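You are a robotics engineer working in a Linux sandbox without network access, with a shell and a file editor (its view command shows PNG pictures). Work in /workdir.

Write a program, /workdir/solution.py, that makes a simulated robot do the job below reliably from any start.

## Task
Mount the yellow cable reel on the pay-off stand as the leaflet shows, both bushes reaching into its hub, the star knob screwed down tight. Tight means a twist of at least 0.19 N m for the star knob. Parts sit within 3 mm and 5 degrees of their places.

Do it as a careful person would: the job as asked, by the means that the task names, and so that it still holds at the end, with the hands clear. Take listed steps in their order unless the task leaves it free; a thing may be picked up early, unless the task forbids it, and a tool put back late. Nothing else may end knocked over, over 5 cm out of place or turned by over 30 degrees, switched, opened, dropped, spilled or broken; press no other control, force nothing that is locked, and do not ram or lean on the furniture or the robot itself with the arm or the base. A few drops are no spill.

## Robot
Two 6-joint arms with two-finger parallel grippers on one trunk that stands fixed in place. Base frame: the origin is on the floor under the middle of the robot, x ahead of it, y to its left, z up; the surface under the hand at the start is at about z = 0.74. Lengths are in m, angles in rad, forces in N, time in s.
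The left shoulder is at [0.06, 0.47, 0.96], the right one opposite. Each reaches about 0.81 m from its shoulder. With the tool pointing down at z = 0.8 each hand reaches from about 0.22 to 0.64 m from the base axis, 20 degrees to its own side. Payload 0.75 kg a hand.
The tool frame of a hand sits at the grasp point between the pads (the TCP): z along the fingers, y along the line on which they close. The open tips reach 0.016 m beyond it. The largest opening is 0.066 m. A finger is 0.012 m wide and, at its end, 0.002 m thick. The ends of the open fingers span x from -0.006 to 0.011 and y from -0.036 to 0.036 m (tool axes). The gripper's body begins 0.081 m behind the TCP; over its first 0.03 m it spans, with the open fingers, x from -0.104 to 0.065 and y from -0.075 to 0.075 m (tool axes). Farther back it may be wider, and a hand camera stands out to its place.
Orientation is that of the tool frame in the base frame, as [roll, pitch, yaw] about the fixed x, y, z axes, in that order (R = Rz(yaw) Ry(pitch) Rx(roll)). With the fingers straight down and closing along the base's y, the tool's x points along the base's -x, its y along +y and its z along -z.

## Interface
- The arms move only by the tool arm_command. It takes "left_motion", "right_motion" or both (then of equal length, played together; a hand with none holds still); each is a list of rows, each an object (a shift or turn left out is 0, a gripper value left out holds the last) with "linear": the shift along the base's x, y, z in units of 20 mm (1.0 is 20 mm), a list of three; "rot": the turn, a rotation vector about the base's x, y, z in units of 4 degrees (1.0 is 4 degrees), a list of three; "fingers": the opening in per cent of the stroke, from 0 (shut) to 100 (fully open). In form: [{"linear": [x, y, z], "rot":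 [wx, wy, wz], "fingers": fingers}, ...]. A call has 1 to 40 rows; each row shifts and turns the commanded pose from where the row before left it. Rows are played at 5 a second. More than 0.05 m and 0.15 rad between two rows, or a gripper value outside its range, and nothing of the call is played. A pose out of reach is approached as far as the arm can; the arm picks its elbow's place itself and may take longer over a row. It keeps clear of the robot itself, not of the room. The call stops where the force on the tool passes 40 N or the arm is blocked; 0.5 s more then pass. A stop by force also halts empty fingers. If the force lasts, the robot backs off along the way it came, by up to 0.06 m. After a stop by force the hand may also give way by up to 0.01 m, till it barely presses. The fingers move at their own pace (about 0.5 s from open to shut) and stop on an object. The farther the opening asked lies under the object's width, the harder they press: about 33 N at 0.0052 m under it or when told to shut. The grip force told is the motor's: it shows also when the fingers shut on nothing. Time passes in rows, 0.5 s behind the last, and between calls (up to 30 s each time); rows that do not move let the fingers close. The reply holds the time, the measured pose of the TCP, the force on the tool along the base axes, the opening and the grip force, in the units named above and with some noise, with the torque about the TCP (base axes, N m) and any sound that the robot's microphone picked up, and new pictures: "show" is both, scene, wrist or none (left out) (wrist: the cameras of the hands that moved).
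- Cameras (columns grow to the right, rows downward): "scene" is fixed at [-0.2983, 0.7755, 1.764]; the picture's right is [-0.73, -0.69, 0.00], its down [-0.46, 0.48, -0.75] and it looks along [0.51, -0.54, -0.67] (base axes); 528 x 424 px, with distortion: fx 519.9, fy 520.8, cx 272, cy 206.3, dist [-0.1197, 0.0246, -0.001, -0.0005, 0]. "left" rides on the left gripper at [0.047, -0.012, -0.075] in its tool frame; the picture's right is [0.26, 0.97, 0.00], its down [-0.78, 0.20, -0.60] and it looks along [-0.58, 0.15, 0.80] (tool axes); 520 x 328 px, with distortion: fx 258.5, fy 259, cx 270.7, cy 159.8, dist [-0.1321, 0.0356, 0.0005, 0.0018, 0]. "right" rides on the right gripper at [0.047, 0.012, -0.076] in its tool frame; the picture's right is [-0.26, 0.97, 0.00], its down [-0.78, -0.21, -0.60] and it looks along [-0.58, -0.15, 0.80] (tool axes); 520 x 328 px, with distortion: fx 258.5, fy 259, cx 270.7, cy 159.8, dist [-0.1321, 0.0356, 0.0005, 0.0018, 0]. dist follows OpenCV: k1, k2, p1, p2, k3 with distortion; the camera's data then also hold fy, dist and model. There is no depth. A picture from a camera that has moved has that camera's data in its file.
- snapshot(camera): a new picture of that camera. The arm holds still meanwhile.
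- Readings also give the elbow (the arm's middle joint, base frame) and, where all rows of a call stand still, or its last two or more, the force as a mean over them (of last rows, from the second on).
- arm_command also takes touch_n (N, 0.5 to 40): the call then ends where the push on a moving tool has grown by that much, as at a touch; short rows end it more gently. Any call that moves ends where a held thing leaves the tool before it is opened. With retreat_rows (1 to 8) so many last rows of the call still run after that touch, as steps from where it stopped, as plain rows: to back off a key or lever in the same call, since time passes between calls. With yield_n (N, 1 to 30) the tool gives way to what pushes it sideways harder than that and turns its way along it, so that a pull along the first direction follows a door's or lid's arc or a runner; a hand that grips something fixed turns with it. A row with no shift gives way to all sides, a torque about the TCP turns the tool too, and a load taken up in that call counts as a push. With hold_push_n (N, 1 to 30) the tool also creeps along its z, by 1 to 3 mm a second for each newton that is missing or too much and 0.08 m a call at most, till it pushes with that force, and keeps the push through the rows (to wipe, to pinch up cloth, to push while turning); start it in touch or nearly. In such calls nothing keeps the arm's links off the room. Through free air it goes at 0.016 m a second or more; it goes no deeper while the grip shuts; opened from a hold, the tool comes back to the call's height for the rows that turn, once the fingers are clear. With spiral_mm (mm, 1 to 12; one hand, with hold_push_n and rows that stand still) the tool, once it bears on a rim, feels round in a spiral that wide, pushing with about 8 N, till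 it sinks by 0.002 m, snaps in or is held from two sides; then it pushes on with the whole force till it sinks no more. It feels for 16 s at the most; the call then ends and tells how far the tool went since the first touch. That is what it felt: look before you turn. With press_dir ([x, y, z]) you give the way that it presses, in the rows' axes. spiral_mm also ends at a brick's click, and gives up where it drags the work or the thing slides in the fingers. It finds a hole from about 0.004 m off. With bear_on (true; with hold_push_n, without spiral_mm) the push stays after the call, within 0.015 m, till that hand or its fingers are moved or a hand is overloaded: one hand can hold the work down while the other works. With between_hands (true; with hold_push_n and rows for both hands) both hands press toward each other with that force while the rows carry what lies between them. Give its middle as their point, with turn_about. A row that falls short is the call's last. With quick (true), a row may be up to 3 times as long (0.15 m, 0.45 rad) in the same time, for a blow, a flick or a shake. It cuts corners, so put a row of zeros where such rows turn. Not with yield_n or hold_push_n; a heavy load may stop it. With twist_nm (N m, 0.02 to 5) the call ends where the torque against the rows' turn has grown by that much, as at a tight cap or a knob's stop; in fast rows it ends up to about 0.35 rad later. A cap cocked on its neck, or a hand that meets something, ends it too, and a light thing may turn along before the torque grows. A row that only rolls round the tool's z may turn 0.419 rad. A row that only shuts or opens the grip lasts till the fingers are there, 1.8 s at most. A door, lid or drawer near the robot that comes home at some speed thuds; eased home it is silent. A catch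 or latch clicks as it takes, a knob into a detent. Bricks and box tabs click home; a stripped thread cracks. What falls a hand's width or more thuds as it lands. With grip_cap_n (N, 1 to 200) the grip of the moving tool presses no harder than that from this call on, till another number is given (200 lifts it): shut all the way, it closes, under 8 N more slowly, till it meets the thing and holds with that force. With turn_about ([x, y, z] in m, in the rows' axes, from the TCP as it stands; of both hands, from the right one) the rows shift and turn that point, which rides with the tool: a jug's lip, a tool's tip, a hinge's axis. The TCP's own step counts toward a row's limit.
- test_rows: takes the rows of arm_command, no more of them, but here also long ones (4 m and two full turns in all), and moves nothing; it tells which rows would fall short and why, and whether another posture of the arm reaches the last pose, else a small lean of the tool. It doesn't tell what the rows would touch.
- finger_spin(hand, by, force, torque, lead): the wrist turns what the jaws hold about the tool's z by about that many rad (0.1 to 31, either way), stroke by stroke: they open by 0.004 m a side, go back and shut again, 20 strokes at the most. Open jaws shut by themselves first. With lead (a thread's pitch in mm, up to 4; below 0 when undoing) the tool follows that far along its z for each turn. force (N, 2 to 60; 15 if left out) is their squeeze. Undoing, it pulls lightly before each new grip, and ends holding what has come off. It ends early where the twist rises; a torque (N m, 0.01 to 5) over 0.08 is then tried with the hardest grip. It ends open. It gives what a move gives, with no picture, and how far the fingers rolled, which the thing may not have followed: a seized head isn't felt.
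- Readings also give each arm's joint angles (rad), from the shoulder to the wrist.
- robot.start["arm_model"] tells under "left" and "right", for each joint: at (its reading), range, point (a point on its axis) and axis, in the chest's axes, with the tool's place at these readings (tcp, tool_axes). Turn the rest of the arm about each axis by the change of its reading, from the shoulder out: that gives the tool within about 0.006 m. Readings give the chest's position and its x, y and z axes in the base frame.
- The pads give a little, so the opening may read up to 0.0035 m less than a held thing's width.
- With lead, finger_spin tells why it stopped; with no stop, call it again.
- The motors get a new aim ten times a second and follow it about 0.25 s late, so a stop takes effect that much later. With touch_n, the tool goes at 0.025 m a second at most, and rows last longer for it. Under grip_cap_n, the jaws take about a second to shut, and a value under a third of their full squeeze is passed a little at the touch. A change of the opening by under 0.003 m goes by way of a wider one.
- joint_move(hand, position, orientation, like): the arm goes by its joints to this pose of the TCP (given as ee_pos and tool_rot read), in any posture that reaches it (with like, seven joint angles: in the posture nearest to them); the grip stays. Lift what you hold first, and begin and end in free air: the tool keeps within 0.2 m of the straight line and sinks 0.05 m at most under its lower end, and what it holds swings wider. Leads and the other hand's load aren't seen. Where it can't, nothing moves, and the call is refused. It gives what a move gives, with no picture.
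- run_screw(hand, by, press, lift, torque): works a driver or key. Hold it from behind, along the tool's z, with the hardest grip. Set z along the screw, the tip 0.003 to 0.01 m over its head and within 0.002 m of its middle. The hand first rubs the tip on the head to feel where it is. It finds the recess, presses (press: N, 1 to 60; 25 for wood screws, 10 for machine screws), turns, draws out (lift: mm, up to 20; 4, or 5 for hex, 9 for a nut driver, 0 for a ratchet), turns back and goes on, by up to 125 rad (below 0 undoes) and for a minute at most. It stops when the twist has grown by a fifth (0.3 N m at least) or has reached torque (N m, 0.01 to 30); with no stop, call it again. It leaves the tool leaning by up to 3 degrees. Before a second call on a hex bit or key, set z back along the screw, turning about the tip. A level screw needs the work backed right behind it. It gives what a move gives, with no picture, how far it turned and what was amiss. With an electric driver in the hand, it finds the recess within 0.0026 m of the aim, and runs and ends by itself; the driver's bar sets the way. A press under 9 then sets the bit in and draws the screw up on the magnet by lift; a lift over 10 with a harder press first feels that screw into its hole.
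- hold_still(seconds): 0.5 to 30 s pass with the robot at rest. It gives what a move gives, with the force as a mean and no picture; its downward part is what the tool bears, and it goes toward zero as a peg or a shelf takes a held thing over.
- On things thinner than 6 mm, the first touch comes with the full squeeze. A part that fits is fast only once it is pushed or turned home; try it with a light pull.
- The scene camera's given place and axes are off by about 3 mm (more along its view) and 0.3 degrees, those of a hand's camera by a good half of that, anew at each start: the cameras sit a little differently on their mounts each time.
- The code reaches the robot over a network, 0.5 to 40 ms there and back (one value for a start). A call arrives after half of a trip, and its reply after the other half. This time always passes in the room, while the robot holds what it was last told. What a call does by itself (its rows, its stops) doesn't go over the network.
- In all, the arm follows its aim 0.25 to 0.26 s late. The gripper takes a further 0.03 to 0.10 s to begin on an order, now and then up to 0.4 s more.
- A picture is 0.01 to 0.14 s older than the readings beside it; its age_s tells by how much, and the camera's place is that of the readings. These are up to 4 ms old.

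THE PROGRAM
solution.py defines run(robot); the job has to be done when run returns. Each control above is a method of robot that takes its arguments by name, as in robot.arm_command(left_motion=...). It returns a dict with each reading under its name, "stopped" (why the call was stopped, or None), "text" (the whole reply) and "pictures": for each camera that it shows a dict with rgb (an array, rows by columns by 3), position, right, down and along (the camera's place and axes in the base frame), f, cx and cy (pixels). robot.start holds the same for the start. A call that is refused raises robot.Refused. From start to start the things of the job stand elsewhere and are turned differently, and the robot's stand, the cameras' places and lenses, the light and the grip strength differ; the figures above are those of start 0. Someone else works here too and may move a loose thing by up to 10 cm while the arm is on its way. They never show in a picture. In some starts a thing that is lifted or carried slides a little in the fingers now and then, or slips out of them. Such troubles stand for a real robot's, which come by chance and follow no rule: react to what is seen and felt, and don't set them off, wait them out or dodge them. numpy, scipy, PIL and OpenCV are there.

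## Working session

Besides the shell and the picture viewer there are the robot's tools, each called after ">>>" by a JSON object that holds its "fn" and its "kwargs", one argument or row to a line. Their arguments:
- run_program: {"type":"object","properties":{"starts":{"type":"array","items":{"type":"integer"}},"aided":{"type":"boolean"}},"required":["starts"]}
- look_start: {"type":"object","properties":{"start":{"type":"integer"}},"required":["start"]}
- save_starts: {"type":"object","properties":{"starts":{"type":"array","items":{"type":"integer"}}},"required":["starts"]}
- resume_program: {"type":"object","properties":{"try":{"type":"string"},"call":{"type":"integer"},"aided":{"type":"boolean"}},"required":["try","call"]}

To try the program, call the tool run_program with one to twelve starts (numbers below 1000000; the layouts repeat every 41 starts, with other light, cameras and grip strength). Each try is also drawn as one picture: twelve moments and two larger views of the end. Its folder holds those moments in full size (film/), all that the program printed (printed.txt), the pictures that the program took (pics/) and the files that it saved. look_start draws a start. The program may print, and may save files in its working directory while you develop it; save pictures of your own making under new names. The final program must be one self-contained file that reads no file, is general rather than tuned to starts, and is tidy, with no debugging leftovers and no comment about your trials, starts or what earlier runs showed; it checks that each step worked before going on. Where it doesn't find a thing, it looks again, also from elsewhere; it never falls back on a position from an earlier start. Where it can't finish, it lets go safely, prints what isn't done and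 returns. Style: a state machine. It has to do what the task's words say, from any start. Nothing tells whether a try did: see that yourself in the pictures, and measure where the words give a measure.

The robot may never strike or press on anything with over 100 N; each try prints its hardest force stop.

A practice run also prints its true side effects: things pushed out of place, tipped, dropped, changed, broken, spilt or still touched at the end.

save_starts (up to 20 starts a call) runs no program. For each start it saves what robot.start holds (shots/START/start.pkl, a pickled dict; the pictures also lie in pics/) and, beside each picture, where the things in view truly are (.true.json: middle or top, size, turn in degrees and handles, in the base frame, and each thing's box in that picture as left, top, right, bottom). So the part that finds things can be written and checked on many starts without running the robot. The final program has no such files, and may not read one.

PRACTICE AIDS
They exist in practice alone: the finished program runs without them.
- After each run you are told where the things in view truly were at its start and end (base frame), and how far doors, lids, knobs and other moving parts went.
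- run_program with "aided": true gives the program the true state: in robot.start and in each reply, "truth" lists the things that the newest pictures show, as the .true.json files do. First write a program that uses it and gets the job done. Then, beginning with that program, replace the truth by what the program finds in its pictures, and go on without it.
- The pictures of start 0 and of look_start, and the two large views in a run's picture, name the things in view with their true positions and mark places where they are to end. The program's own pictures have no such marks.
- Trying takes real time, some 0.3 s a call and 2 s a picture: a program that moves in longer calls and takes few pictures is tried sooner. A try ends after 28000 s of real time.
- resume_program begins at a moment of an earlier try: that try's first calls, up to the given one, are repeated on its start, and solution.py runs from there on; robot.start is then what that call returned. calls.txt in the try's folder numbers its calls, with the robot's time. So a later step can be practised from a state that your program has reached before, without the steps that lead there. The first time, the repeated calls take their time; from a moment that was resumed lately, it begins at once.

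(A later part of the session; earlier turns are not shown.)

```bash
cd /workdir; cat src/30_shapes.py src/40_find.py
```

```text
# ---------------------------------------------------------------- shapes

def ring(radius, height, count):
    """Points and tangents of a level circle, counter-clockwise from above."""
    angle = np.arange(count) * 2 * np.pi / count
    return heading(angle) * radius + UP * height, heading(angle + np.pi / 2)


def segment(start, end, count):
    start, end = np.array(start, float), np.array(end, float)
    share = (np.arange(count)[:, None] + 1) / (count + 1)
    return start + share * (end - start), np.tile((end - start) / np.linalg.norm(end - start), (count, 1))


def joined(pieces):
    """One outline from pieces (points, tangents, signal)."""
    return (np.vstack([p[0] for p in pieces]), np.vstack([p[1] for p in pieces]),
            np.vstack([np.tile(p[2], (len(p[0]), 1)) for p in pieces]))


def outside(*excesses):
    """Distance from a convex solid, given how far a point lies beyond its square sets of faces."""
    excess = np.array(excesses)
    return np.linalg.norm(np.maximum(excess, 0), axis=0) + np.minimum(excess.max(0), 0)


ANY = np.zeros(3)
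BRIGHT = np.ones(3) / 3
GREEN = np.array([-1.0, 1.0, 0.0])
RED = np.array([1.0, -1.0, 0.0])
COLD = np.array([-1.0, 0.0, 1.0])


class Stand:
    """The pay-off stand; its origin lies on the table under the spindle."""
    half, plate, collar, top = 99.4 * MM, 10 * MM, 20 * MM, 151 * MM
    margin, contrast = 2 * MM, 0.03

    def __init__(self, bare=True):
        self.bare = bare

    def outline(self, eye):
        pieces = []
        for k in range(4):
            out, side = heading(k * np.pi / 2), heading((k + 1) * np.pi / 2)
            middle = out * self.half + UP * (0 if eye @ out > self.half + 3 * MM else self.plate)
            pieces.append((*segment(middle - side * 0.096, middle + side * 0.096, 36), GREEN))
            points, tangents = ring(2.85 * MM, self.plate + 0.5 * MM, 8)
            pieces.append((points + (out + side) * 85.8 * MM, tangents, BRIGHT))
        if self.bare:
            points, tangents = ring(29.8 * MM, self.collar, 40)
            pieces.append((points, tangents, ANY))
        return joined(pieces)


class Leaflet:
    """The leaflet on its easel; its origin is the middle of its front edge, x points behind it."""
    half, depth, height, lean = 210 * MM, 193 * MM, 265 * MM, 30 * DEG
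    margin, contrast, symmetry = 2 * MM, 0.02, 0.0

    def outline(self, eye):
        side, top = np.array([0, self.half, 0]), np.array([np.tan(self.lean), 0, 1]) * self.height
        return joined([(*segment(side, -side, 30), COLD), (*segment(-side, top - side, 15), BRIGHT),
                       (*segment(top + side, side, 15), BRIGHT)])

    @classmethod
    def distance(cls, points):
        x, y, z = np.moveaxis(points, -1, 0)
        front = np.maximum(z * np.sin(cls.lean) - x * np.cos(cls.lean), z - cls.height)
        return outside(np.maximum(front, x - cls.depth), np.abs(y) - cls.half)


class Fingers:
    """The outer contour of both fingertips, in the tool frame."""
    margin, contrast = 0.0, 0.08
    lines = np.array([[(-21.0, 5.25, -40), (-1.06, -0.17, 15.95)],
                      [(-1.06, -0.17, 15.95), (8.44, -0.17, 15.95)],
                      [(8.44, 2.78, 15.95), (15.92, 17.39, -20)]]) * MM

    def __init__(self, opening):
        self.opening = opening

    def outline(self, eye):
        pieces = []
        for side in (1, -1):
            for line, count in zip((self.lines + [0, self.opening / 2, 0]) * [1, side, 1], (14, 5, 14)):
                pieces.append((*segment(*line[::-side], count), -BRIGHT))
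        return joined(pieces)


class Body:
    """A round part, made of tubes (inner radius, outer radius, bottom, top), all in mm.

    edges (radius, height, signal) are circles that show wherever they are in sight; rims are
    circles that show only against the background. The origin is the middle of the underside.
    """
    margin, contrast = 1.5 * MM, 0.025
    symmetry = 0.0

    def __init__(self, tubes, edges, rims=()):
        self.tubes = np.array(tubes) * MM
        self.radius, self.height = self.tubes[:, 1].max(), self.tubes[:, 3].max()
        pieces = [(*self.circle(r * MM, z * MM), signal) for r, z, signal in [*edges, *rims]]
        self.curves = joined(pieces)
        self.is_rim = np.arange(len(self.curves[0])) >= sum(len(p[0]) for p in pieces[:len(edges)])

    def circle(self, radius, height):
        return ring(radius, height, int(24 + radius / MM))

    def distance_from_axis(self, points):
        return np.linalg.norm(points[..., :2], axis=-1)

    def contains(self, points, grow=0.0):
        r, z = self.distance_from_axis(points), points[..., 2]
        inside = np.zeros(r.shape, bool)
        for inner, outer, bottom, top in self.tubes:
            inside |= (r > inner - grow) & (r < outer + grow) & (z > bottom - grow) & (z < top + grow)
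        return inside

    def crossings(self, eye, points, grow):
        """Whether each line of sight meets the body before, and beyond, its point."""
        sight = eye - points
        length = np.linalg.norm(sight, axis=-1, keepdims=True)
        sight = sight / length
        nearest = ((UP * self.height / 2 - points) * sight).sum(-1, keepdims=True)
        way = nearest + np.linspace(-1, 1, 60) * (np.hypot(self.radius, self.height / 2) + abs(grow))
        inside = self.contains(points[..., None, :] + way[..., None] * sight[..., None, :], grow)
        return (inside & (way > 0) & (way < length)).any(-1), (inside & (way <= 0)).any(-1)

    def outline(self, eye):
        points, tangents, signal = self.curves
        before, beyond = self.crossings(eye, points, -0.3 * MM)
        seen = ~before & ~(beyond & self.is_rim)
        return points[seen], tangents[seen], signal[seen]


class StarBody(Body):
    """A body whose widest tube has six lobes, one of them along x."""
    symmetry = np.pi / 3
    core, lobe = 17 * MM, 1.64 * MM

    def dent(self, points):
        angle = np.arctan2(points[..., 1], points[..., 0])
        return self.lobe * (1 - np.cos(6 * angle)) * (np.linalg.norm(points[..., :2], axis=-1) > self.core)

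    def circle(self, radius, height):
        points = ring(radius, height, 72 if radius > self.core else 30)[0]
        points[:, :2] *= 1 - self.dent(points)[:, None] / radius
        tangents = np.roll(points, -1, 0) - np.roll(points, 1, 0)
        return points, tangents / np.linalg.norm(tangents, axis=1)[:, None]

    def distance_from_axis(self, points):
        return super().distance_from_axis(points) + self.dent(points)


class CoilBody(Body):
    """A spring: bare steel shows by its cold colour, along its sides too."""
    contrast = 0.012

    def outline(self, eye):
        side = heading(np.arctan2(eye[1], eye[0]) + np.pi / 2) * self.radius
        low, high = UP * 2 * MM, UP * (self.height - 2 * MM)
        flanks = [(*segment(side + low, side + high, 5), COLD), (*segment(high - side, low - side, 5), COLD)]
        pieces = [super().outline(eye)] + [joined(flanks)] * int(np.linalg.norm(eye[:2]) > 0.4 * eye[2])
        return tuple(np.vstack(column) for column in zip(*pieces))


DISC = Body([(8.7, 28, 0, 9)], [(28, 9, ANY), (8.7, 9, ANY)], [(28, 0, ANY)])
NECK_UP_BUSH = Body([(8.5, 26, 0, 9.8), (8.5, 14.1, 0, 21.5), (8.5, 13.1, 0, 24)],
                    [(26, 9.8, ANY), (8.5, 24, ANY), (13.1, 24, ANY), (14.1, 9.8, ANY)], [(26, 0, ANY)])
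NECK_DOWN_BUSH = Body([(8.5, 26, 14.4, 24), (8.5, 14.1, 0, 24)],
                      [(26, 24, ANY), (8.5, 24, ANY)], [(26, 14.4, ANY)])
REEL = Body([(46, 82, 62, 66), (46, 70, 0, 66), (46, 82, 0, 4), (15.1, 46, 31.7, 34.3), (15.1, 18.8, 0, 66)],
            [(82, 66, ANY), (46, 66, ANY), (18.8, 66, ANY), (15.1, 66, ANY)], [(82, 0, ANY)])
SPRING = CoilBody([(10.3, 13.6, 3, 19), (10.3, 10.4, 0, 22)], [(13.6, 19, COLD)], [(13.6, 3, COLD)])
KNOB = StarBody([(5.35, 24.4, 10.2, 22.6), (5.35, 15, 0, 24)], [(5.35, 24, -BRIGHT)],
                [(24.4, 22.6, RED), (24.4, 10.2, RED)])

# ---------------------------------------------------------------- finding things

CELL = 2 * MM
MAP_X, MAP_Y = np.arange(0.10, 0.85, CELL), np.arange(-0.70, 0.70, CELL)


def top_view(view, height):
    """The picture laid onto a level plane: colours, and where it shows that plane."""
    x, y = np.meshgrid(MAP_X, MAP_Y, indexing="ij")
    points = np.stack([x, y, np.full_like(x, height)], -1)
    return view.colours(view.project(points)), view.shows(points)


def spot_stand(view):
    """The rough pose of the green square plate in a picture, or None."""
    colours, seen = top_view(view, TABLE_Z + Stand.plate)
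    red, green, blue = np.moveaxis(cv2.blur(colours, (3, 3)), 2, 0)
    is_green = (green - red > 0.12 * green + 4) & (green > 1.02 * blue)
    evidence = np.where(is_green, 1.0, np.where(green < 70, -0.2, -1.0)) * seen
    evidence = evidence[::2, ::2].astype(np.float32)
    grid = np.stack(np.meshgrid(*[np.arange(-45, 46) * 2 * CELL] * 2, indexing="ij"), -1)
    best = (0.0, None)
    for yaw in np.arange(-45, 45, 5) * DEG:
        reach = np.abs(grid @ rotation(UP * yaw)[:2, :2]).max(-1)
        inside, rim = reach < Stand.half, (reach > Stand.half) & (reach < Stand.half + 0.03)
        fill = cv2.filter2D(evidence, -1, (inside / inside.sum()).astype(np.float32))
        spill = cv2.filter2D(evidence, -1, (rim / rim.sum()).astype(np.float32))
        score = np.minimum(fill, -1.5 * spill) + 0.3 * (fill - spill)
        score[:, np.abs(MAP_Y[::2]) > 0.4] = 0
        i, j = np.unravel_index(score.argmax(), score.shape)
        if score[i, j] > best[0]:
            best = (score[i, j], upright([MAP_X[2 * i], MAP_Y[2 * j], TABLE_Z], yaw))
    return best[1] if best[0] > 0.55 else None


def fit_stand(view, guess, bare=True, rough=False, hidden=None):
    """The stand's pose as it appears in this picture, or None."""
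    spread = [6 * DEG] * 3 + [0.03] * 3 if rough else [1.5 * DEG] * 3 + [6 * MM] * 3
    spans = (20, 14, 9, 6, 4, 2.5, 1.5, 1.5) if rough else (8, 5, 3, 2, 1.5)
    fit = align(view, Stand(bare), guess, spread, spans, hidden)
    return fit if fit.support > 0.55 and fit.count > 50 else None


class Calibration:
    """The stand's pose and both arms' errors, fitted to all sightings of the stand."""
    floor = np.diag(np.r_[[0.15 * DEG] * 3, [0.3 * MM] * 3] ** 2)

    def __init__(self, arms):
        self.arms, self.stand, self.sightings = arms, None, []

    def count(self, arm):
        return sum(sighting[0] is arm for sighting in self.sightings)

    def add(self, arm, view, fit):
        """Take in a sighting and fit anew; the view gets its corrected pose."""
        if self.stand is None:
            self.stand = upright([*fit.position[:2], TABLE_Z], yaw_of(fit.pose))
        turn = yaw_of(self.stand) - yaw_of(fit.pose)
        seen = fit.pose @ upright([0, 0, 0], turn - wrapped(turn, np.pi / 2))
        spread = np.linalg.inv(fit.information + np.eye(6) * 10) + self.floor
        weight = np.linalg.cholesky(np.linalg.inv(spread)).T
        self.sightings.append((arm, view.joints, view.pose, seen, weight))
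        self.refit()
        view.pose, view.tool = arm.camera_at(view.joints, arm.errors), arm.tool_at(view.joints, arm.errors)

    def refit(self):
        """Gauss-Newton steps over the stand's place and turn and the errors of both arms."""
        size = len(ERROR_SPREAD)

        def miss(sighting, x):
            arm, joints, assumed, seen, weight = sighting
            stand = nudged(self.stand, np.r_[0, 0, x[2], x[:2], 0])
            camera = arm.camera_at(joints, arm.errors + x[3:])
            return weight @ step_between(seen, assumed @ inverse(camera) @ stand)

        prior = np.r_[1, 1, 1, np.tile(1 / ERROR_SPREAD ** 2, len(self.arms))]
        for _ in range(3):
            normal = np.diag(prior)
            pull = -prior * np.concatenate([np.zeros(3)] + [arm.errors for arm in self.arms])
            for sighting in self.sightings:
                now = miss(sighting, np.zeros(3 + size))
                slopes = np.array([miss(sighting, e * 1e-6) - now for e in np.eye(3 + size)]).T / 1e-6
                own = np.r_[0:3, 3 + size * self.arms.index(sighting[0]) + np.arange(size)]
                trust = 1 / np.sqrt(1 + now @ now / 30)
                normal[np.ix_(own, own)] += trust * slopes.T @ slopes
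                pull[own] -= trust * slopes.T @ now
            step = np.linalg.solve(normal, pull)
            self.stand = nudged(self.stand, np.r_[0, 0, step[2], step[:2], 0])
            for arm, change in zip(self.arms, step[3:].reshape(-1, size)):
                arm.errors = arm.errors + change
```

```bash
cd /workdir; cat src/50_arm.py src/60_plan.py
```

```text
# ---------------------------------------------------------------- arms

class Trouble(Exception):
    """A step did not come out as planned."""


class Chain:
    """The six joints of an arm, from the model that the robot gives."""

    def __init__(self, model, chest):
        self.used = [i for i, axis in enumerate(model["axis"]) if np.linalg.norm(axis) > 0.5]
        axes = np.array(model["axis"])[self.used] @ chest[:3, :3].T
        self.axes = axes / np.linalg.norm(axes, axis=1)[:, None]
        self.points = apply(chest, np.array(model["point"])[self.used])
        self.at = np.array(model["at"])[self.used]
        self.home = chest @ make_pose(model["tcp"], np.array(model["tool_axes"]).T)
        self.low, self.high = np.array(model["range"])[self.used].T
        self.shoulder = self.points[1]

    def forward(self, joints):
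        """The tool's pose and the Jacobian (turn, then shift) at these joint angles."""
        turn, shift = np.eye(3), np.zeros(3)
        axes, points = np.empty((6, 3)), np.empty((6, 3))
        for i, change in enumerate(joints - self.at):
            axes[i], points[i] = turn @ self.axes[i], turn @ self.points[i] + shift
            turn = turn @ rotation(self.axes[i] * change)
            shift = points[i] - turn @ self.points[i]
        pose = np.eye(4)
        pose[:3, :3], pose[:3, 3] = turn @ self.home[:3, :3], turn @ self.home[:3, 3] + shift
        return pose, np.vstack([axes.T, np.cross(axes, pose[:3, 3] - points).T])

    def solve(self, goal, joints):
        """Joint angles near the given ones that reach the goal, or None."""
        for _ in range(30):
            pose, jacobian = self.forward(joints)
            miss = step_between(pose, goal)
            if np.abs(miss).max() < 1e-6:
                return joints
            step = np.linalg.solve(jacobian.T @ jacobian + 1e-7 * np.eye(6), jacobian.T @ miss)
            joints = joints + step * min(1.0, 0.4 / np.abs(step).max())
            joints[2] = max(joints[2], ELBOW_STRAIGHT + 0.01)
        return None


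ELBOW_STRAIGHT = 0.197
# Friction holds each joint back from its command by about this much.
DEAD_BAND = np.array([0.12, 0.70, 0.52, 0.28, 0.30, 0.20]) * DEG
# How far off the readings may be: joints, camera turn and shift, foot of the arm.
ERROR_SPREAD = np.r_[np.array([2, 1, 1, 3, 3, 2]) * DEG, [0.3 * DEG] * 3, [0.7 * MM] * 3, [3 * MM] * 3]
FULL_OPENING = 66 * MM


class Arm:
    """One arm. All poses are true ones: the readings corrected by the estimated errors."""

    def __init__(self, robot, side):
        self.robot, self.side = robot, side
        start = robot.start
        chest = make_pose(start["chest position"], np.array(start["chest axes"]).T)
        self.chain = Chain(start["arm_model"][side], chest)
        self.errors = np.zeros(len(ERROR_SPREAD))
        self.lag = np.zeros(6)
        self.take(start)
        self.told_mount = inverse(self.chain.forward(self.joints)[0]) @ camera_pose(start["pictures"][side])
        self.mount_information = np.eye(3) / (2 * MM) ** 2
        self.mount_shift = np.zeros(3)

    def take(self, reply):
        """Store a reply's readings; the joints are refined from the finer tool pose."""
        roll, pitch, yaw = reply[self.side + "_tool_rot"]
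        axes = rotation(UP * yaw) @ rotation([0, pitch, 0]) @ rotation([roll, 0, 0])
        told = np.array(reply[self.side + "_joint angles"])[self.chain.used]
        self.joints = self.refined(told, make_pose(reply[self.side + "_ee_pos"], axes))
        self.opening = reply[self.side + "_gripper_width"]
        self.force = np.array(reply[self.side + "_ft_force"])
        self.torque = np.array(reply[self.side + "_torque"])
        self.stopped = reply["stopped"]

    def refined(self, joints, told_pose):
        pose, jacobian = self.chain.forward(joints)
        weight = np.array([0.3, 0.3, 0.3, 1, 1, 1])
        a, b = jacobian * weight[:, None], step_between(pose, told_pose) * weight
        return joints + np.linalg.solve(a.T @ a + 1e-4 * np.eye(6), a.T @ b)

    def tool_at(self, joints, errors):
        return nudged(self.chain.forward(joints + errors[:6])[0], np.r_[0, 0, 0, errors[12:]])

    def camera_at(self, joints, errors):
        mount = nudged(self.told_mount, errors[6:12] + np.r_[0, 0, 0, self.mount_shift])
        return self.tool_at(joints, errors) @ mount

    @property
    def pose(self):
        return self.tool_at(self.joints, self.errors)

    def joints_for(self, goal, near):
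        """The joint readings at which the tool is truly at the goal, or None."""
        joints = self.chain.solve(nudged(goal, np.r_[0, 0, 0, -self.errors[12:]]), near + self.errors[:6])
        return None if joints is None else joints - self.errors[:6]

    def bearing(self, point):
        offset = np.asarray(point)[:2] - self.chain.shoulder[:2]
        return np.arctan2(offset[1], offset[0])

    def reaches(self, goal, bend=20 * DEG):
        """Whether the goal is reached with a bent elbow and the wrist clear of its limits."""
        wrist = apply(goal, [0, 0, -0.2])
        if not 0.2 < np.linalg.norm(wrist - self.chain.shoulder) < 0.61:
            return False
        waist = self.bearing(wrist) * self.chain.axes[0, 2]
        roll = wrapped(yaw_of(goal) + np.pi - self.bearing(wrist))
        joints = self.joints_for(goal, np.array([waist, 0.4, 1.4, 0, 1.2, -roll * self.chain.axes[0, 2]]))
        return (joints is not None and joints[2] > ELBOW_STRAIGHT + bend and joints[4] > 0.3
                and abs(joints[3]) < 1.4 and np.all(joints > self.chain.low + 0.1)
                and np.all(joints < self.chain.high - 0.1))

    def command(self, rows, **options):
        self.take(self.robot.arm_command(**{self.side + "_motion": rows}, **options))

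    def follow(self, path, rest=0, fingers=None, **options):
        """Play tool poses, one a row, leading each joint by its dead band."""
        start = joints = self.joints
        lag, rows, sense = self.lag, [], np.zeros(6)
        aim = self.chain.forward(joints + lag)[0]
        for goal in path:
            ahead = self.joints_for(goal, joints)
            if ahead is None:
                raise Trouble(f"the {self.side} hand cannot reach a pose on its way")
            moving = np.abs(ahead - joints) > 0.03 * DEG
            sense = np.where(moving, np.sign(ahead - joints), sense)
            lag = np.where(moving, sense * DEAD_BAND, lag)
            joints, before, aim = ahead, aim, self.chain.forward(ahead + lag)[0]
            step = step_between(before, aim)
            rows.append({"linear": (step[3:] / 0.02).tolist(), "rot": (step[:3] / (4 * DEG)).tolist()})
        if fingers is not None:
            rows[0]["fingers"] = 100 * min(fingers / FULL_OPENING, 1.0)
        self.command(rows + [{}] * rest, **options)
        moved = np.abs(self.joints - start) > 0.1 * DEG
        held_back = np.clip(joints + lag - self.joints, -DEAD_BAND, DEAD_BAND)
        self.lag = np.zeros(6) if self.stopped else np.where(moved, sense * DEAD_BAND, held_back)

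    def move(self, goal, speed=0.15, rest=0, fingers=None, **options):
        """Go straight to the goal at about this speed (m/s)."""
        while True:
            start = self.pose
            step = step_between(start, goal)
            count = int(np.ceil(max(np.linalg.norm(step[3:]) / (speed / 5),
                                    np.linalg.norm(step[:3]) / min(speed, 0.11), 1)))
            shares = np.arange(1, count + 1)[:36] / count
            self.follow([nudged(start, step * s) for s in shares], rest, fingers, **options)
            if count <= 36 or self.stopped:
                return

    def settle(self, goal, within=0.7 * MM, slack=1.0 * MM, tries=8):
        """Correct until the tool is this near the goal sideways, and slack in height."""
        for _ in range(tries):
            miss = step_between(self.pose, goal)
            if (np.linalg.norm(miss[3:5]) < within and abs(miss[5]) < slack
                    and np.linalg.norm(miss[:3]) < within / MM * DEG):
                return True
            self.move(goal, 0.05, rest=1)
        return False

    def grip(self, opening, **options):
        self.command([{"fingers": 100 * min(opening / FULL_OPENING, 1.0)}, {}, {}], **options)

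    def look(self):
        """A picture from this hand at rest."""
        reply = self.robot.arm_command(**{self.side + "_motion": [{}]}, show="wrist")
        self.take(reply)
        picture = reply["pictures"].get(self.side) or self.robot.snapshot(camera=self.side)["pictures"][self.side]
        return self.view_of(picture)

    def view_of(self, picture):
        if self.opening > FULL_OPENING - 2 * MM:
            self.measure_mount(picture)
        view = View(picture, self.camera_at(self.joints, self.errors), self.pose, self.opening)
        view.joints = self.joints
        return view

    def measure_mount(self, picture):
        """Find how the camera sits on its mount from the open fingers in its picture."""
        view = View(picture, nudged(self.told_mount, np.r_[0, 0, 0, self.mount_shift]))
        known = np.trace(self.mount_information) > 1e8
        spans = (2.5, 1.5) if known else (16, 10, 6, 3, 1.5)
        fit = align(view, Fingers(self.opening), np.eye(4), [1e-6] * 3 + [3 * MM] * 3, spans)
        if fit.support > 0.6:
            self.mount_information += fit.information[3:, 3:]
            self.mount_shift -= np.linalg.solve(self.mount_information, fit.information[3:, 3:] @ fit.position)



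# ---------------------------------------------------------------- the parts and the room round them

class Part:
    """A part, how it is gripped and where it belongs; lengths are given in mm.

    depth: how far behind their tips the fingers meet it; low: their lowest corner above its
    underside; width: what they grip; opening: how wide they come; seat: its mounted underside.
    """

    def __init__(self, name, body, depth, low, width, opening, seat):
        self.name, self.body = name, body
        self.depth, self.low, self.width, self.opening, self.seat = (
            np.array([depth, low, width, opening, seat]) * MM)
        self.pose, self.mounted = None, False

    def grasp(self, place, yaw, lean):
        """The tool's pose that grips the part when its underside is at this place."""
        axes = tool_axes(yaw, lean)
        position = place - axes @ [3.7 * MM, 0, FINGER_TIP - self.depth]
        position[2] = place[2] + self.low - (axes @ [8.4 * MM, 0, FINGER_TIP])[2]
        return make_pose(position, axes)


def make_parts():
    """The parts in the leaflet's order."""
    return [Part("cork disc", DISC, 4, 1.5, 56, 66, 20),
            Part("lower bush", NECK_UP_BUSH, 6, 11.5, 28, 46, 29),
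            Part("reel", REEL, 10, 46, 37.6, 52, 39),
            Part("upper bush", NECK_DOWN_BUSH, 6, 12, 52, 66, 91),
            Part("spring", SPRING, 8, 6, 27, 46, 115),
            Part("star knob", KNOB, 8, 9, 42, 62, 137)]


FINGER_TIP = 16 * MM
# The gripper's rail, motor and two camera housings: lowest and highest corners in the tool frame.
HAND_BOXES = np.array([[(-35, -75, -111), (35, 75, -81)], [(-35, -35, -200), (40, 35, -111)],
                       [(-108, -26, -145), (-35, 26, -98)], [(30, -32, -100), (66, 32, -62)]]) * MM


def box_surface(low, high, spacing=12 * MM):
    ticks = [np.linspace(a, b, int((b - a) / spacing) + 2) for a, b in zip(low, high)]
    grid = np.stack(np.meshgrid(*ticks), -1).reshape(-1, 3)
    return grid[np.any(np.isclose(grid, low) | np.isclose(grid, high), 1)]


HAND_BODY = np.vstack([box_surface(*box) for box in HAND_BOXES])


def finger_points(opening):
    """Points on both fingers in the tool frame."""
    points = []
    for back in np.array([0, 4, 8, 14, 22, 32, 44, 56, 70, 82, 94]) * MM:
        taper = min(back, 62 * MM)
        for x in np.linspace(-1 * MM - 0.36 * taper, 8.5 * MM + 0.43 * taper, 3):
            for y in (opening / 2, opening / 2 + 2.8 * MM + 0.43 * back):
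                points += [(x, y, FINGER_TIP - back), (x, -y, FINGER_TIP - back)]
    return np.array(points)


class Room:
    """What stands on the table, as far as it is known."""

    def __init__(self, calibration, parts):
        self.calibration, self.parts, self.leaflet = calibration, parts, None

    @property
    def stand(self):
        return self.calibration.stand

    def distance(self, points, spare=()):
        """How far points are from everything on the table but the spared things."""
        x, y, z = np.moveaxis(apply(inverse(self.stand), points), -1, 0)
        gaps = [outside(np.abs(x) - Stand.half, np.abs(y) - Stand.half, z - Stand.plate),
                outside(np.hypot(x, y) - 30 * MM, z - Stand.collar),
                outside(np.hypot(x, y) - 8 * MM, z - Stand.top)]
        for part in self.parts:
            if part.pose is not None and part not in spare:
                top = part.pose[2, 3] + part.body.height
                gaps.append(outside(level_distance(points, part.pose[:3, 3]) - part.body.radius,
                                    points[..., 2] - top))
        if self.leaflet is not None:
            gaps.append(Leaflet.distance(apply(inverse(self.leaflet), points)))
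        return np.min(gaps, 0)

    def clearance(self, tool, opening, spare=()):
        """The hand's gap to its surroundings; its body is given more room than its fingers."""
        body, fingers = apply(tool, HAND_BODY), apply(tool, finger_points(opening))
        return min(self.distance(body, spare).min() - 4 * MM, body[:, 2].min() - TABLE_Z - 4 * MM,
                   self.distance(fingers, spare).min())


CARRY = Stand.top + 18 * MM
LEANS = np.arange(0, 46, 5) * DEG


def best_grip(room, arm, part, place, lean):
    """The best tool pose at this lean for gripping the part at a place, and its cost; or None."""
    bearing = arm.bearing(place[:3, 3])
    yaws = bearing + np.arange(-120, 121, 10) * DEG
    if part.body.symmetry:
        yaws = bearing + wrapped(yaw_of(place) - bearing, part.body.symmetry) + np.arange(-2, 3) * part.body.symmetry
    options = []
    for yaw in yaws:
        tool = part.grasp(place[:3, 3], yaw, lean)
        gap = room.clearance(tool, part.opening, [part])
        if gap > 1.5 * MM:
            options.append((30 * MM / min(gap, 15 * MM) + abs(yaw - bearing) / (40 * DEG), tool))
    for cost, tool in sorted(options, key=lambda option: option[0]):
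        if arm.reaches(tool) and arm.reaches(raised(tool, TABLE_Z + CARRY - place[2, 3])):
            return cost, tool
    return None


def reaches_spindle(room, arm, part, lean):
    foot = room.stand[:3, 3]
    return all(arm.reaches(part.grasp(foot + UP * height, arm.bearing(foot), lean))
               for height in (CARRY, max(part.seat, 50 * MM)))
```

```bash
cd /workdir; cat dev.py exp_stack.py; cat tl.py t3.py lay.py
```

```text
import pickle
np.set_printoptions(linewidth=200,suppress=True)
LOG=[]; CALLS=[]
def keep(v,tag,**kw):
    LOG.append(dict(tag=tag,rgb=v.rgb.astype(np.uint8),focal=v.focal,centre=v.centre,dist=v.dist,pose=v.pose,tool=v.tool,opening=v.opening,**kw)); return v
def viewpoint(arm,target,dist,yaw=0,lean=0,aim=(-0.45,0,0.89)):
    Q=tool_axes(arm.bearing(target)+yaw*DEG,lean*DEG)
    return make_pose(np.array(target)-Q@np.array(aim)*dist-Q@np.array([0.047,0,-0.075]),Q)
def park(arm):
    p=[0.30,0.47 if arm.side=='left' else -0.47,1.0]; arm.move(make_pose(p,tool_axes(0)))
def calibrate(robot,S=(0.44,0.0,0.76)):
    arms={h:Arm(robot,h) for h in('left','right')}; cal=Calibration(list(arms.values()))
    for a in arms.values(): a.view_of(robot.start['pictures'][a.side])
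    park(arms['right'])
    for a in arms.values():
        for d,y,l in ((.36,0,10),(.3,-35,0),(.3,35,0),(.3,0,-20),(.27,0,25),(.24,0,0)):
            c=S if cal.stand is None else cal.stand[:3,3]+[0,0,.02]
            for dl in range(0,45,5):
                T=viewpoint(a,c,d,y,l+dl); T[2,3]=max(T[2,3],.93)
                if a.reaches(T): break
            else: print('skip',a.side,d,y,l,T[:3,3]); continue
            a.move(T); v=a.look(); first=cal.count(a)<1
            g=spot_stand(v) if first else cal.stand
            f=None if g is None else fit_stand(v,g,rough=cal.count(a)<2)
            if f is None: print('fail',g); keep(v,'fail'); continue
            e=step_between(g,f.pose); cal.add(a,v,f); keep(v,'stand',joints=v.joints,side=a.side)
            print(a.side[0],l+dl,round(f.support,2),round(f.count),np.degrees(e[:3]).round(2),(e[3:]*1e3).round(1),np.degrees(a.errors[:6]).round(1),cal.stand[:2,3].round(4))
        park(a)
    return arms['left'],arms['right'],cal
def truth(robot):
    T={}
    for t in robot.start['truth']:
        n=t['name'].split()[-1]
        if n=='bush': n='lower' if t['tilt']<90 else 'upper'
        T[n]=np.array(t['centre'])
    return T
def err(a,T): 
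    e=step_between(T,a.pose); return 'rot %s pos %s'%(np.degrees(e[:3]).round(2),(e[3:]*1e3).round(1))
def dump(**kw): pickle.dump(dict(log=LOG,calls=CALLS,**kw),open('log.pkl','wb'))

BODY=dict(disc=DISC,lower=NECK_UP_BUSH,upper=NECK_DOWN_BUSH,reel=REEL,spring=SPRING,knob=KNOB)
GRIP=dict(disc=(4,1.5,66),lower=(6,11.5,50),upper=(6,11,66),reel=(10,46,52),spring=(8,6,50),knob=(8,8,66))
SEAT=dict(disc=20,lower=29,reel=39,upper=91,spring=115,knob=137)
def grasp_pose(n,p,yaw,lean):
    l,low,_=GRIP[n]; Q=tool_axes(yaw,lean); t=np.array(p[:3,3])-Q@np.array([3.7,0,16-l])*MM
    t[2]=p[2,3]+low*MM-(Q@np.array([8.44,0,16])*MM)[2]
    return make_pose(t,Q)
def see(v,n,g,reach=.02):
    b=BODY[n]; p=search(v,b,g,reach); p=search(v,b,p,.003)
    return align(v,b,p,[.3*DEG]*2+[.1 if b.symmetry else 1e-4]+[.003,.003,.0015],(2,1.5,1.5))
def inhand(a,n,H,tag):
    v=a.look(); b=BODY[n]; g=a.pose@H
    f=align(v,b,g,[4*DEG]*2+[.1 if b.symmetry else 1e-4]+[.003]*3,(8,5,3,2,1.5,1.5)); keep(v,tag,n=n,part=f.pose,guess=g,joints=v.joints,side=a.side)
    e=step_between(H,inverse(a.pose)@f.pose)
    print('  inhand',tag,round(f.support,2),round(f.count),np.degrees(e[:3]).round(1),(e[3:]*1e3).round(1),'open',a.opening,'F',a.force)
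    return (inverse(a.pose)@f.pose if n!='spring' else H),v
def tr(robot,n=None):
    r=robot.snapshot(camera='scene')
    for t in r.get('truth',[]):
        if n is None or n in t['name']: print('    truth',t['name'],t['centre'],t['tilt'],t['yaw'])

class Spy:
    def __init__(s,r): s.r=r; s.start=r.start; s.Refused=r.Refused; s.n=0; s.f=open('replies.txt','w')
    def __getattr__(s,k):
        def call(**kw):
            x=getattr(s.r,k)(**kw); s.n+=1
            CALLS.append((k,kw,{a:b for a,b in x.items() if a not in('pictures','text','truth')}))
            opts={a:(len(b) if 'motion' in a else b) for a,b in kw.items()}
            s.f.write(f'--- {s.n} {k} {opts}\n'+'\n'.join(l for l in x.get('text','').split('\n') if not l.startswith(('chest','truth')))[:1800]+'\n'); s.f.flush()
            if x.get('stopped'): print('   [stop %d] %s'%(s.n,x['stopped']))
            extra={a:b for a,b in x.items() if not a.startswith(('left','right','chest','stop')) and a not in('t','stopped','text','pictures','truth','taken')}
            if extra: print('   [%d]'%s.n,extra)
            return x
        return call
KEY=['disc','lower','reel','upper','spring','knob']
def pick(robot,room,a,n,P):
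    opts=[]
    for lean in LEANS:
        if reaches_spindle(room,a,P,lean):
            o=best_grip(room,a,P,P.pose,lean)
            if o: opts.append((o[0]+lean/(10*DEG),lean,o[1]))
    cost,lean,G=min(opts,key=lambda o:o[0]); yaw=yaw_of(G)+np.pi
    print(n,'lean',round(lean/DEG),'turn',round(wrapped(yaw-a.bearing(P.pose[:3,3]))/DEG),'cost',round(cost,1))
    a.move(raised(G,.93-G[2,3]),fingers=.066)
    up=nudged(G,np.r_[0,0,0,-G[:3,2]*(.045 if n!='reel' else .07)]); a.move(up)
    v=a.look(); f=see(v,n,P.pose,.025); keep(v,'pre',n=n,part=f.pose); print('  seen',f.position.round(4),round(f.support,2),round(f.count))
    if f.support<.5: raise Trouble('moved')
    p=upright(f.position,yaw_of(f.pose))
    if n=='knob': yaw+=wrapped(yaw_of(p)-yaw,np.pi/3)
    G=P.grasp(p[:3,3],yaw,lean); print('  gap',room.clearance(G,P.opening,[P]))
    a.move(raised(G,.025),.08,fingers=P.opening); a.settle(raised(G,.025),1*MM,3*MM); a.move(G,.04,rest=1); print('  ',err(a,G))
    if a.pose[2,3]-G[2,3]>.005: raise Trouble('blocked')
    a.settle(G,tries=2); print('  ',err(a,G),a.force)
    a.grip(0); print('  grip',a.opening,err(a,G),a.force)
    if a.opening<.01: raise Trouble('empty')
    H=inverse(a.pose)@p; P.pose=None
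    a.move(raised(a.pose,.03),.06); H,v=inhand(a,n,H,'lifted')
    return H
def over(robot,a,n,H,cal):
    S=cal.stand
    def at(h):
        now=a.pose@H; T=upright(cal.stand[:3,3]+[0,0,h],yaw_of(now))@inverse(H)
        turn=wrapped(a.bearing(S[:3,3])-yaw_of(T)-np.pi)
        return upright(cal.stand[:3,3]+[0,0,h],yaw_of(now)+turn)@inverse(H)
    a.move(raised(a.pose,at(CARRY)[2,3]-a.pose[2,3])); a.move(at(CARRY)); a.move(at(.163),.05,rest=1)
    H,v=inhand(a,n,H,'over'); P=a.pose@H; b=BODY[n]
    f=fit_stand(v,S,bare=False,hidden=lambda X:b.crossings(apply(inverse(P),v.eye),apply(inverse(P),X),2*MM)[0])
    if f is not None:
        e=step_between(S,f.pose); print('  stand',round(f.support,2),round(f.count),np.degrees(e[:3]).round(2),(e[3:]*1e3).round(1),'top',((apply(f.pose,[0,0,.151])-apply(S,[0,0,.151]))*1e3).round(1))
    T=at(.16); print('  settle',a.settle(T),err(a,T))
    return H,T
def knob(robot,a,H,T,cal):
    def rep(tag): 
        K=inverse(cal.stand)@a.pose@H; print(tag,'knob at',(K[:3,3]*1e3).round(1),'tilt',round(tilt_of(K)/DEG,1),'yaw',round(yaw_of(K)/DEG),'F',a.force,'M',a.torque,'open',a.opening)
    K=T@H
    for k in (1,2): a.move(K@upright([0,0,0],k*60*DEG)@inverse(H))
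    K=K@upright([0,0,0],120*DEG); print(a.settle(K@inverse(H),.5*MM,2*MM)); rep('wound')
    a.move(raised(K,-.006)@inverse(H),.02,rest=1); print(a.settle(raised(K,-.006)@inverse(H),.5*MM,2*MM)); rep('near'); tr(robot,'knob')
    a.move(raised(K,-.014)@inverse(H),.01,rest=2,touch_n=8); rep('down'); tr(robot,'knob'); inhand(a,'knob',H,'on')
    a.command([{}]*5,hold_push_n=6); rep('push'); tr(robot,'knob')
    for k in range(4):
        a.command([{'rot':[0,0,-2.5*.6]}]*10+[{}]*2,hold_push_n=6,turn_about=((a.pose@H)[:3,3]-a.pose[:3,3]).tolist()); rep('turn'); tr(robot,'knob')
    inhand(a,'knob',H,'turned')
def run(robot):
  robot=Spy(robot); L,R,cal=calibrate(robot); TT=truth(robot); parts=make_parts(); room=Room(cal,parts)
  room.leaflet=upright([.652,0,.74])
  for n,P in zip(KEY,parts): P.pose=upright([TT[n][0],TT[n][1]-.005,.74],-66*DEG)
  try:
    for n,P in zip(KEY,parts):
        a=L if n=='reel' else R
        H=pick(robot,room,a,n,P); H,T=over(robot,a,n,H,cal)
        if n=='knob': knob(robot,a,H,T,cal); break
        lean=np.pi-tilt_of(T); low=max(P.seat-.003,.16-(T[2,3]-(.74+.151+.006-.081/np.cos(lean))))
        for h in (.145,.13,.115,.10,.08,.06,.045,low):
            if h<low: continue
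            G=raised(T,h-.16); a.move(G,.04,rest=2,touch_n=20); print('  down',round(h,3),err(a,G),a.force)
            if a.stopped: break
        H,v=inhand(a,n,H,'down')
        a.grip(min(.066,a.opening+.014)); a.move(raised(a.pose,.74+.18-a.pose[2,3]),.1); a.grip(.066); keep(a.look(),'after',n=n); park(a); tr(robot,P.name.split()[-1])
        P.pose=raised(cal.stand,P.seat)
  except Trouble as e: print('trouble',e)
  finally: dump(stand=cal.stand,truth=TT,errors=[L.errors,R.errors])
import pickle,glob,time,sys
exec(''.join(open(f).read() for f in sorted(glob.glob('/workdir/src/[1-6]*.py'))))
np.set_printoptions(linewidth=200,suppress=True)
def mkview(l):
    v=View(dict(rgb=l['rgb'],f=l['focal'][0],fy=l['focal'][1],cx=l['centre'][0],cy=l['centre'][1],dist=l['dist']),l['pose'],l['tool'],l['opening']); return v
def crop(v,c,half,size=400,pts=(),gamma=1.0,label=''):
    u=v.project(np.array(c,float)); s=size/(2*half)
    M=np.array([[-s,0,size/2+s*u[0]],[0,-s,size/2+s*u[1]]])
    im=cv2.warpAffine((255*(v.rgb[:,:,::-1]/255)**gamma).astype(np.uint8),M,(size,size),flags=cv2.INTER_CUBIC)
    for P,col in pts:
        for q in v.project(P)@M[:,:2].T+M[:,2]: cv2.circle(im,(int(q[0]*16),int(q[1]*16)),14,col,-1,cv2.LINE_AA,4)
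    cv2.putText(im,label,(3,14),0,0.45,(0,0,255),1)
    return im
def sheet(ims,cols,name='/workdir/view/a.png'):
    ims=list(ims)
    while len(ims)%cols: ims.append(np.zeros_like(ims[0]))
    cv2.imwrite(name,np.vstack([np.hstack(ims[i:i+cols]) for i in range(0,len(ims),cols)]))
from tl import *
D=pickle.load(open(sys.argv[1]+'/log.pkl','rb')); ims=[]
a,b=(int(sys.argv[2]),int(sys.argv[3])) if len(sys.argv)>3 else (0,30)
for i,l in list(enumerate(D['log']))[a:b]:
    im=cv2.resize(l['rgb'][::-1,::-1,::-1].copy(),None,fx=.75,fy=.75,interpolation=cv2.INTER_AREA); cv2.putText(im,f"{i} {l['tag']} {l.get('n','')}",(3,14),0,.5,(0,255,255),1); ims.append(im)
sheet(ims,5)
from tl import *
import json
LAY={}
for s in range(20):
    st=pickle.load(open(f'shots/{s}/start.pkl','rb')); T={}
    for f in glob.glob(f'shots/{s}/pics/*.true.json'):
        for t in json.load(open(f))['things']:
            n=t['name'].split()[-1]
            if n=='bush': n='lower' if t['tilt']<90 else 'upper'
            T[n]=np.array(t['centre'])
    S=None
    for c in ('scene','left','right'):
        p=st['pictures'][c]; v=View(p,camera_pose(p)); g=spot_stand(v)
        if g is not None: S=g[:3,3]; T['yaw']=yaw_of(g); T['by']=c; break
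    T['stand']=S; LAY[s]=T
    d=lambda p:'(%.2f,%5.2f|%2.0f %2.0f)'%(p[0],p[1],100*np.hypot(p[0]-.06,p[1]-.47),100*np.hypot(p[0]-.06,p[1]+.47)) if p is not None else ' '*18
    print('%2d'%s,' '.join(n[:2]+d(T.get(n)) for n in('stand','disc','lower','reel','upper','spring','knob')),T.get('by'))
pickle.dump(LAY,open('lay.pkl','wb'))
```

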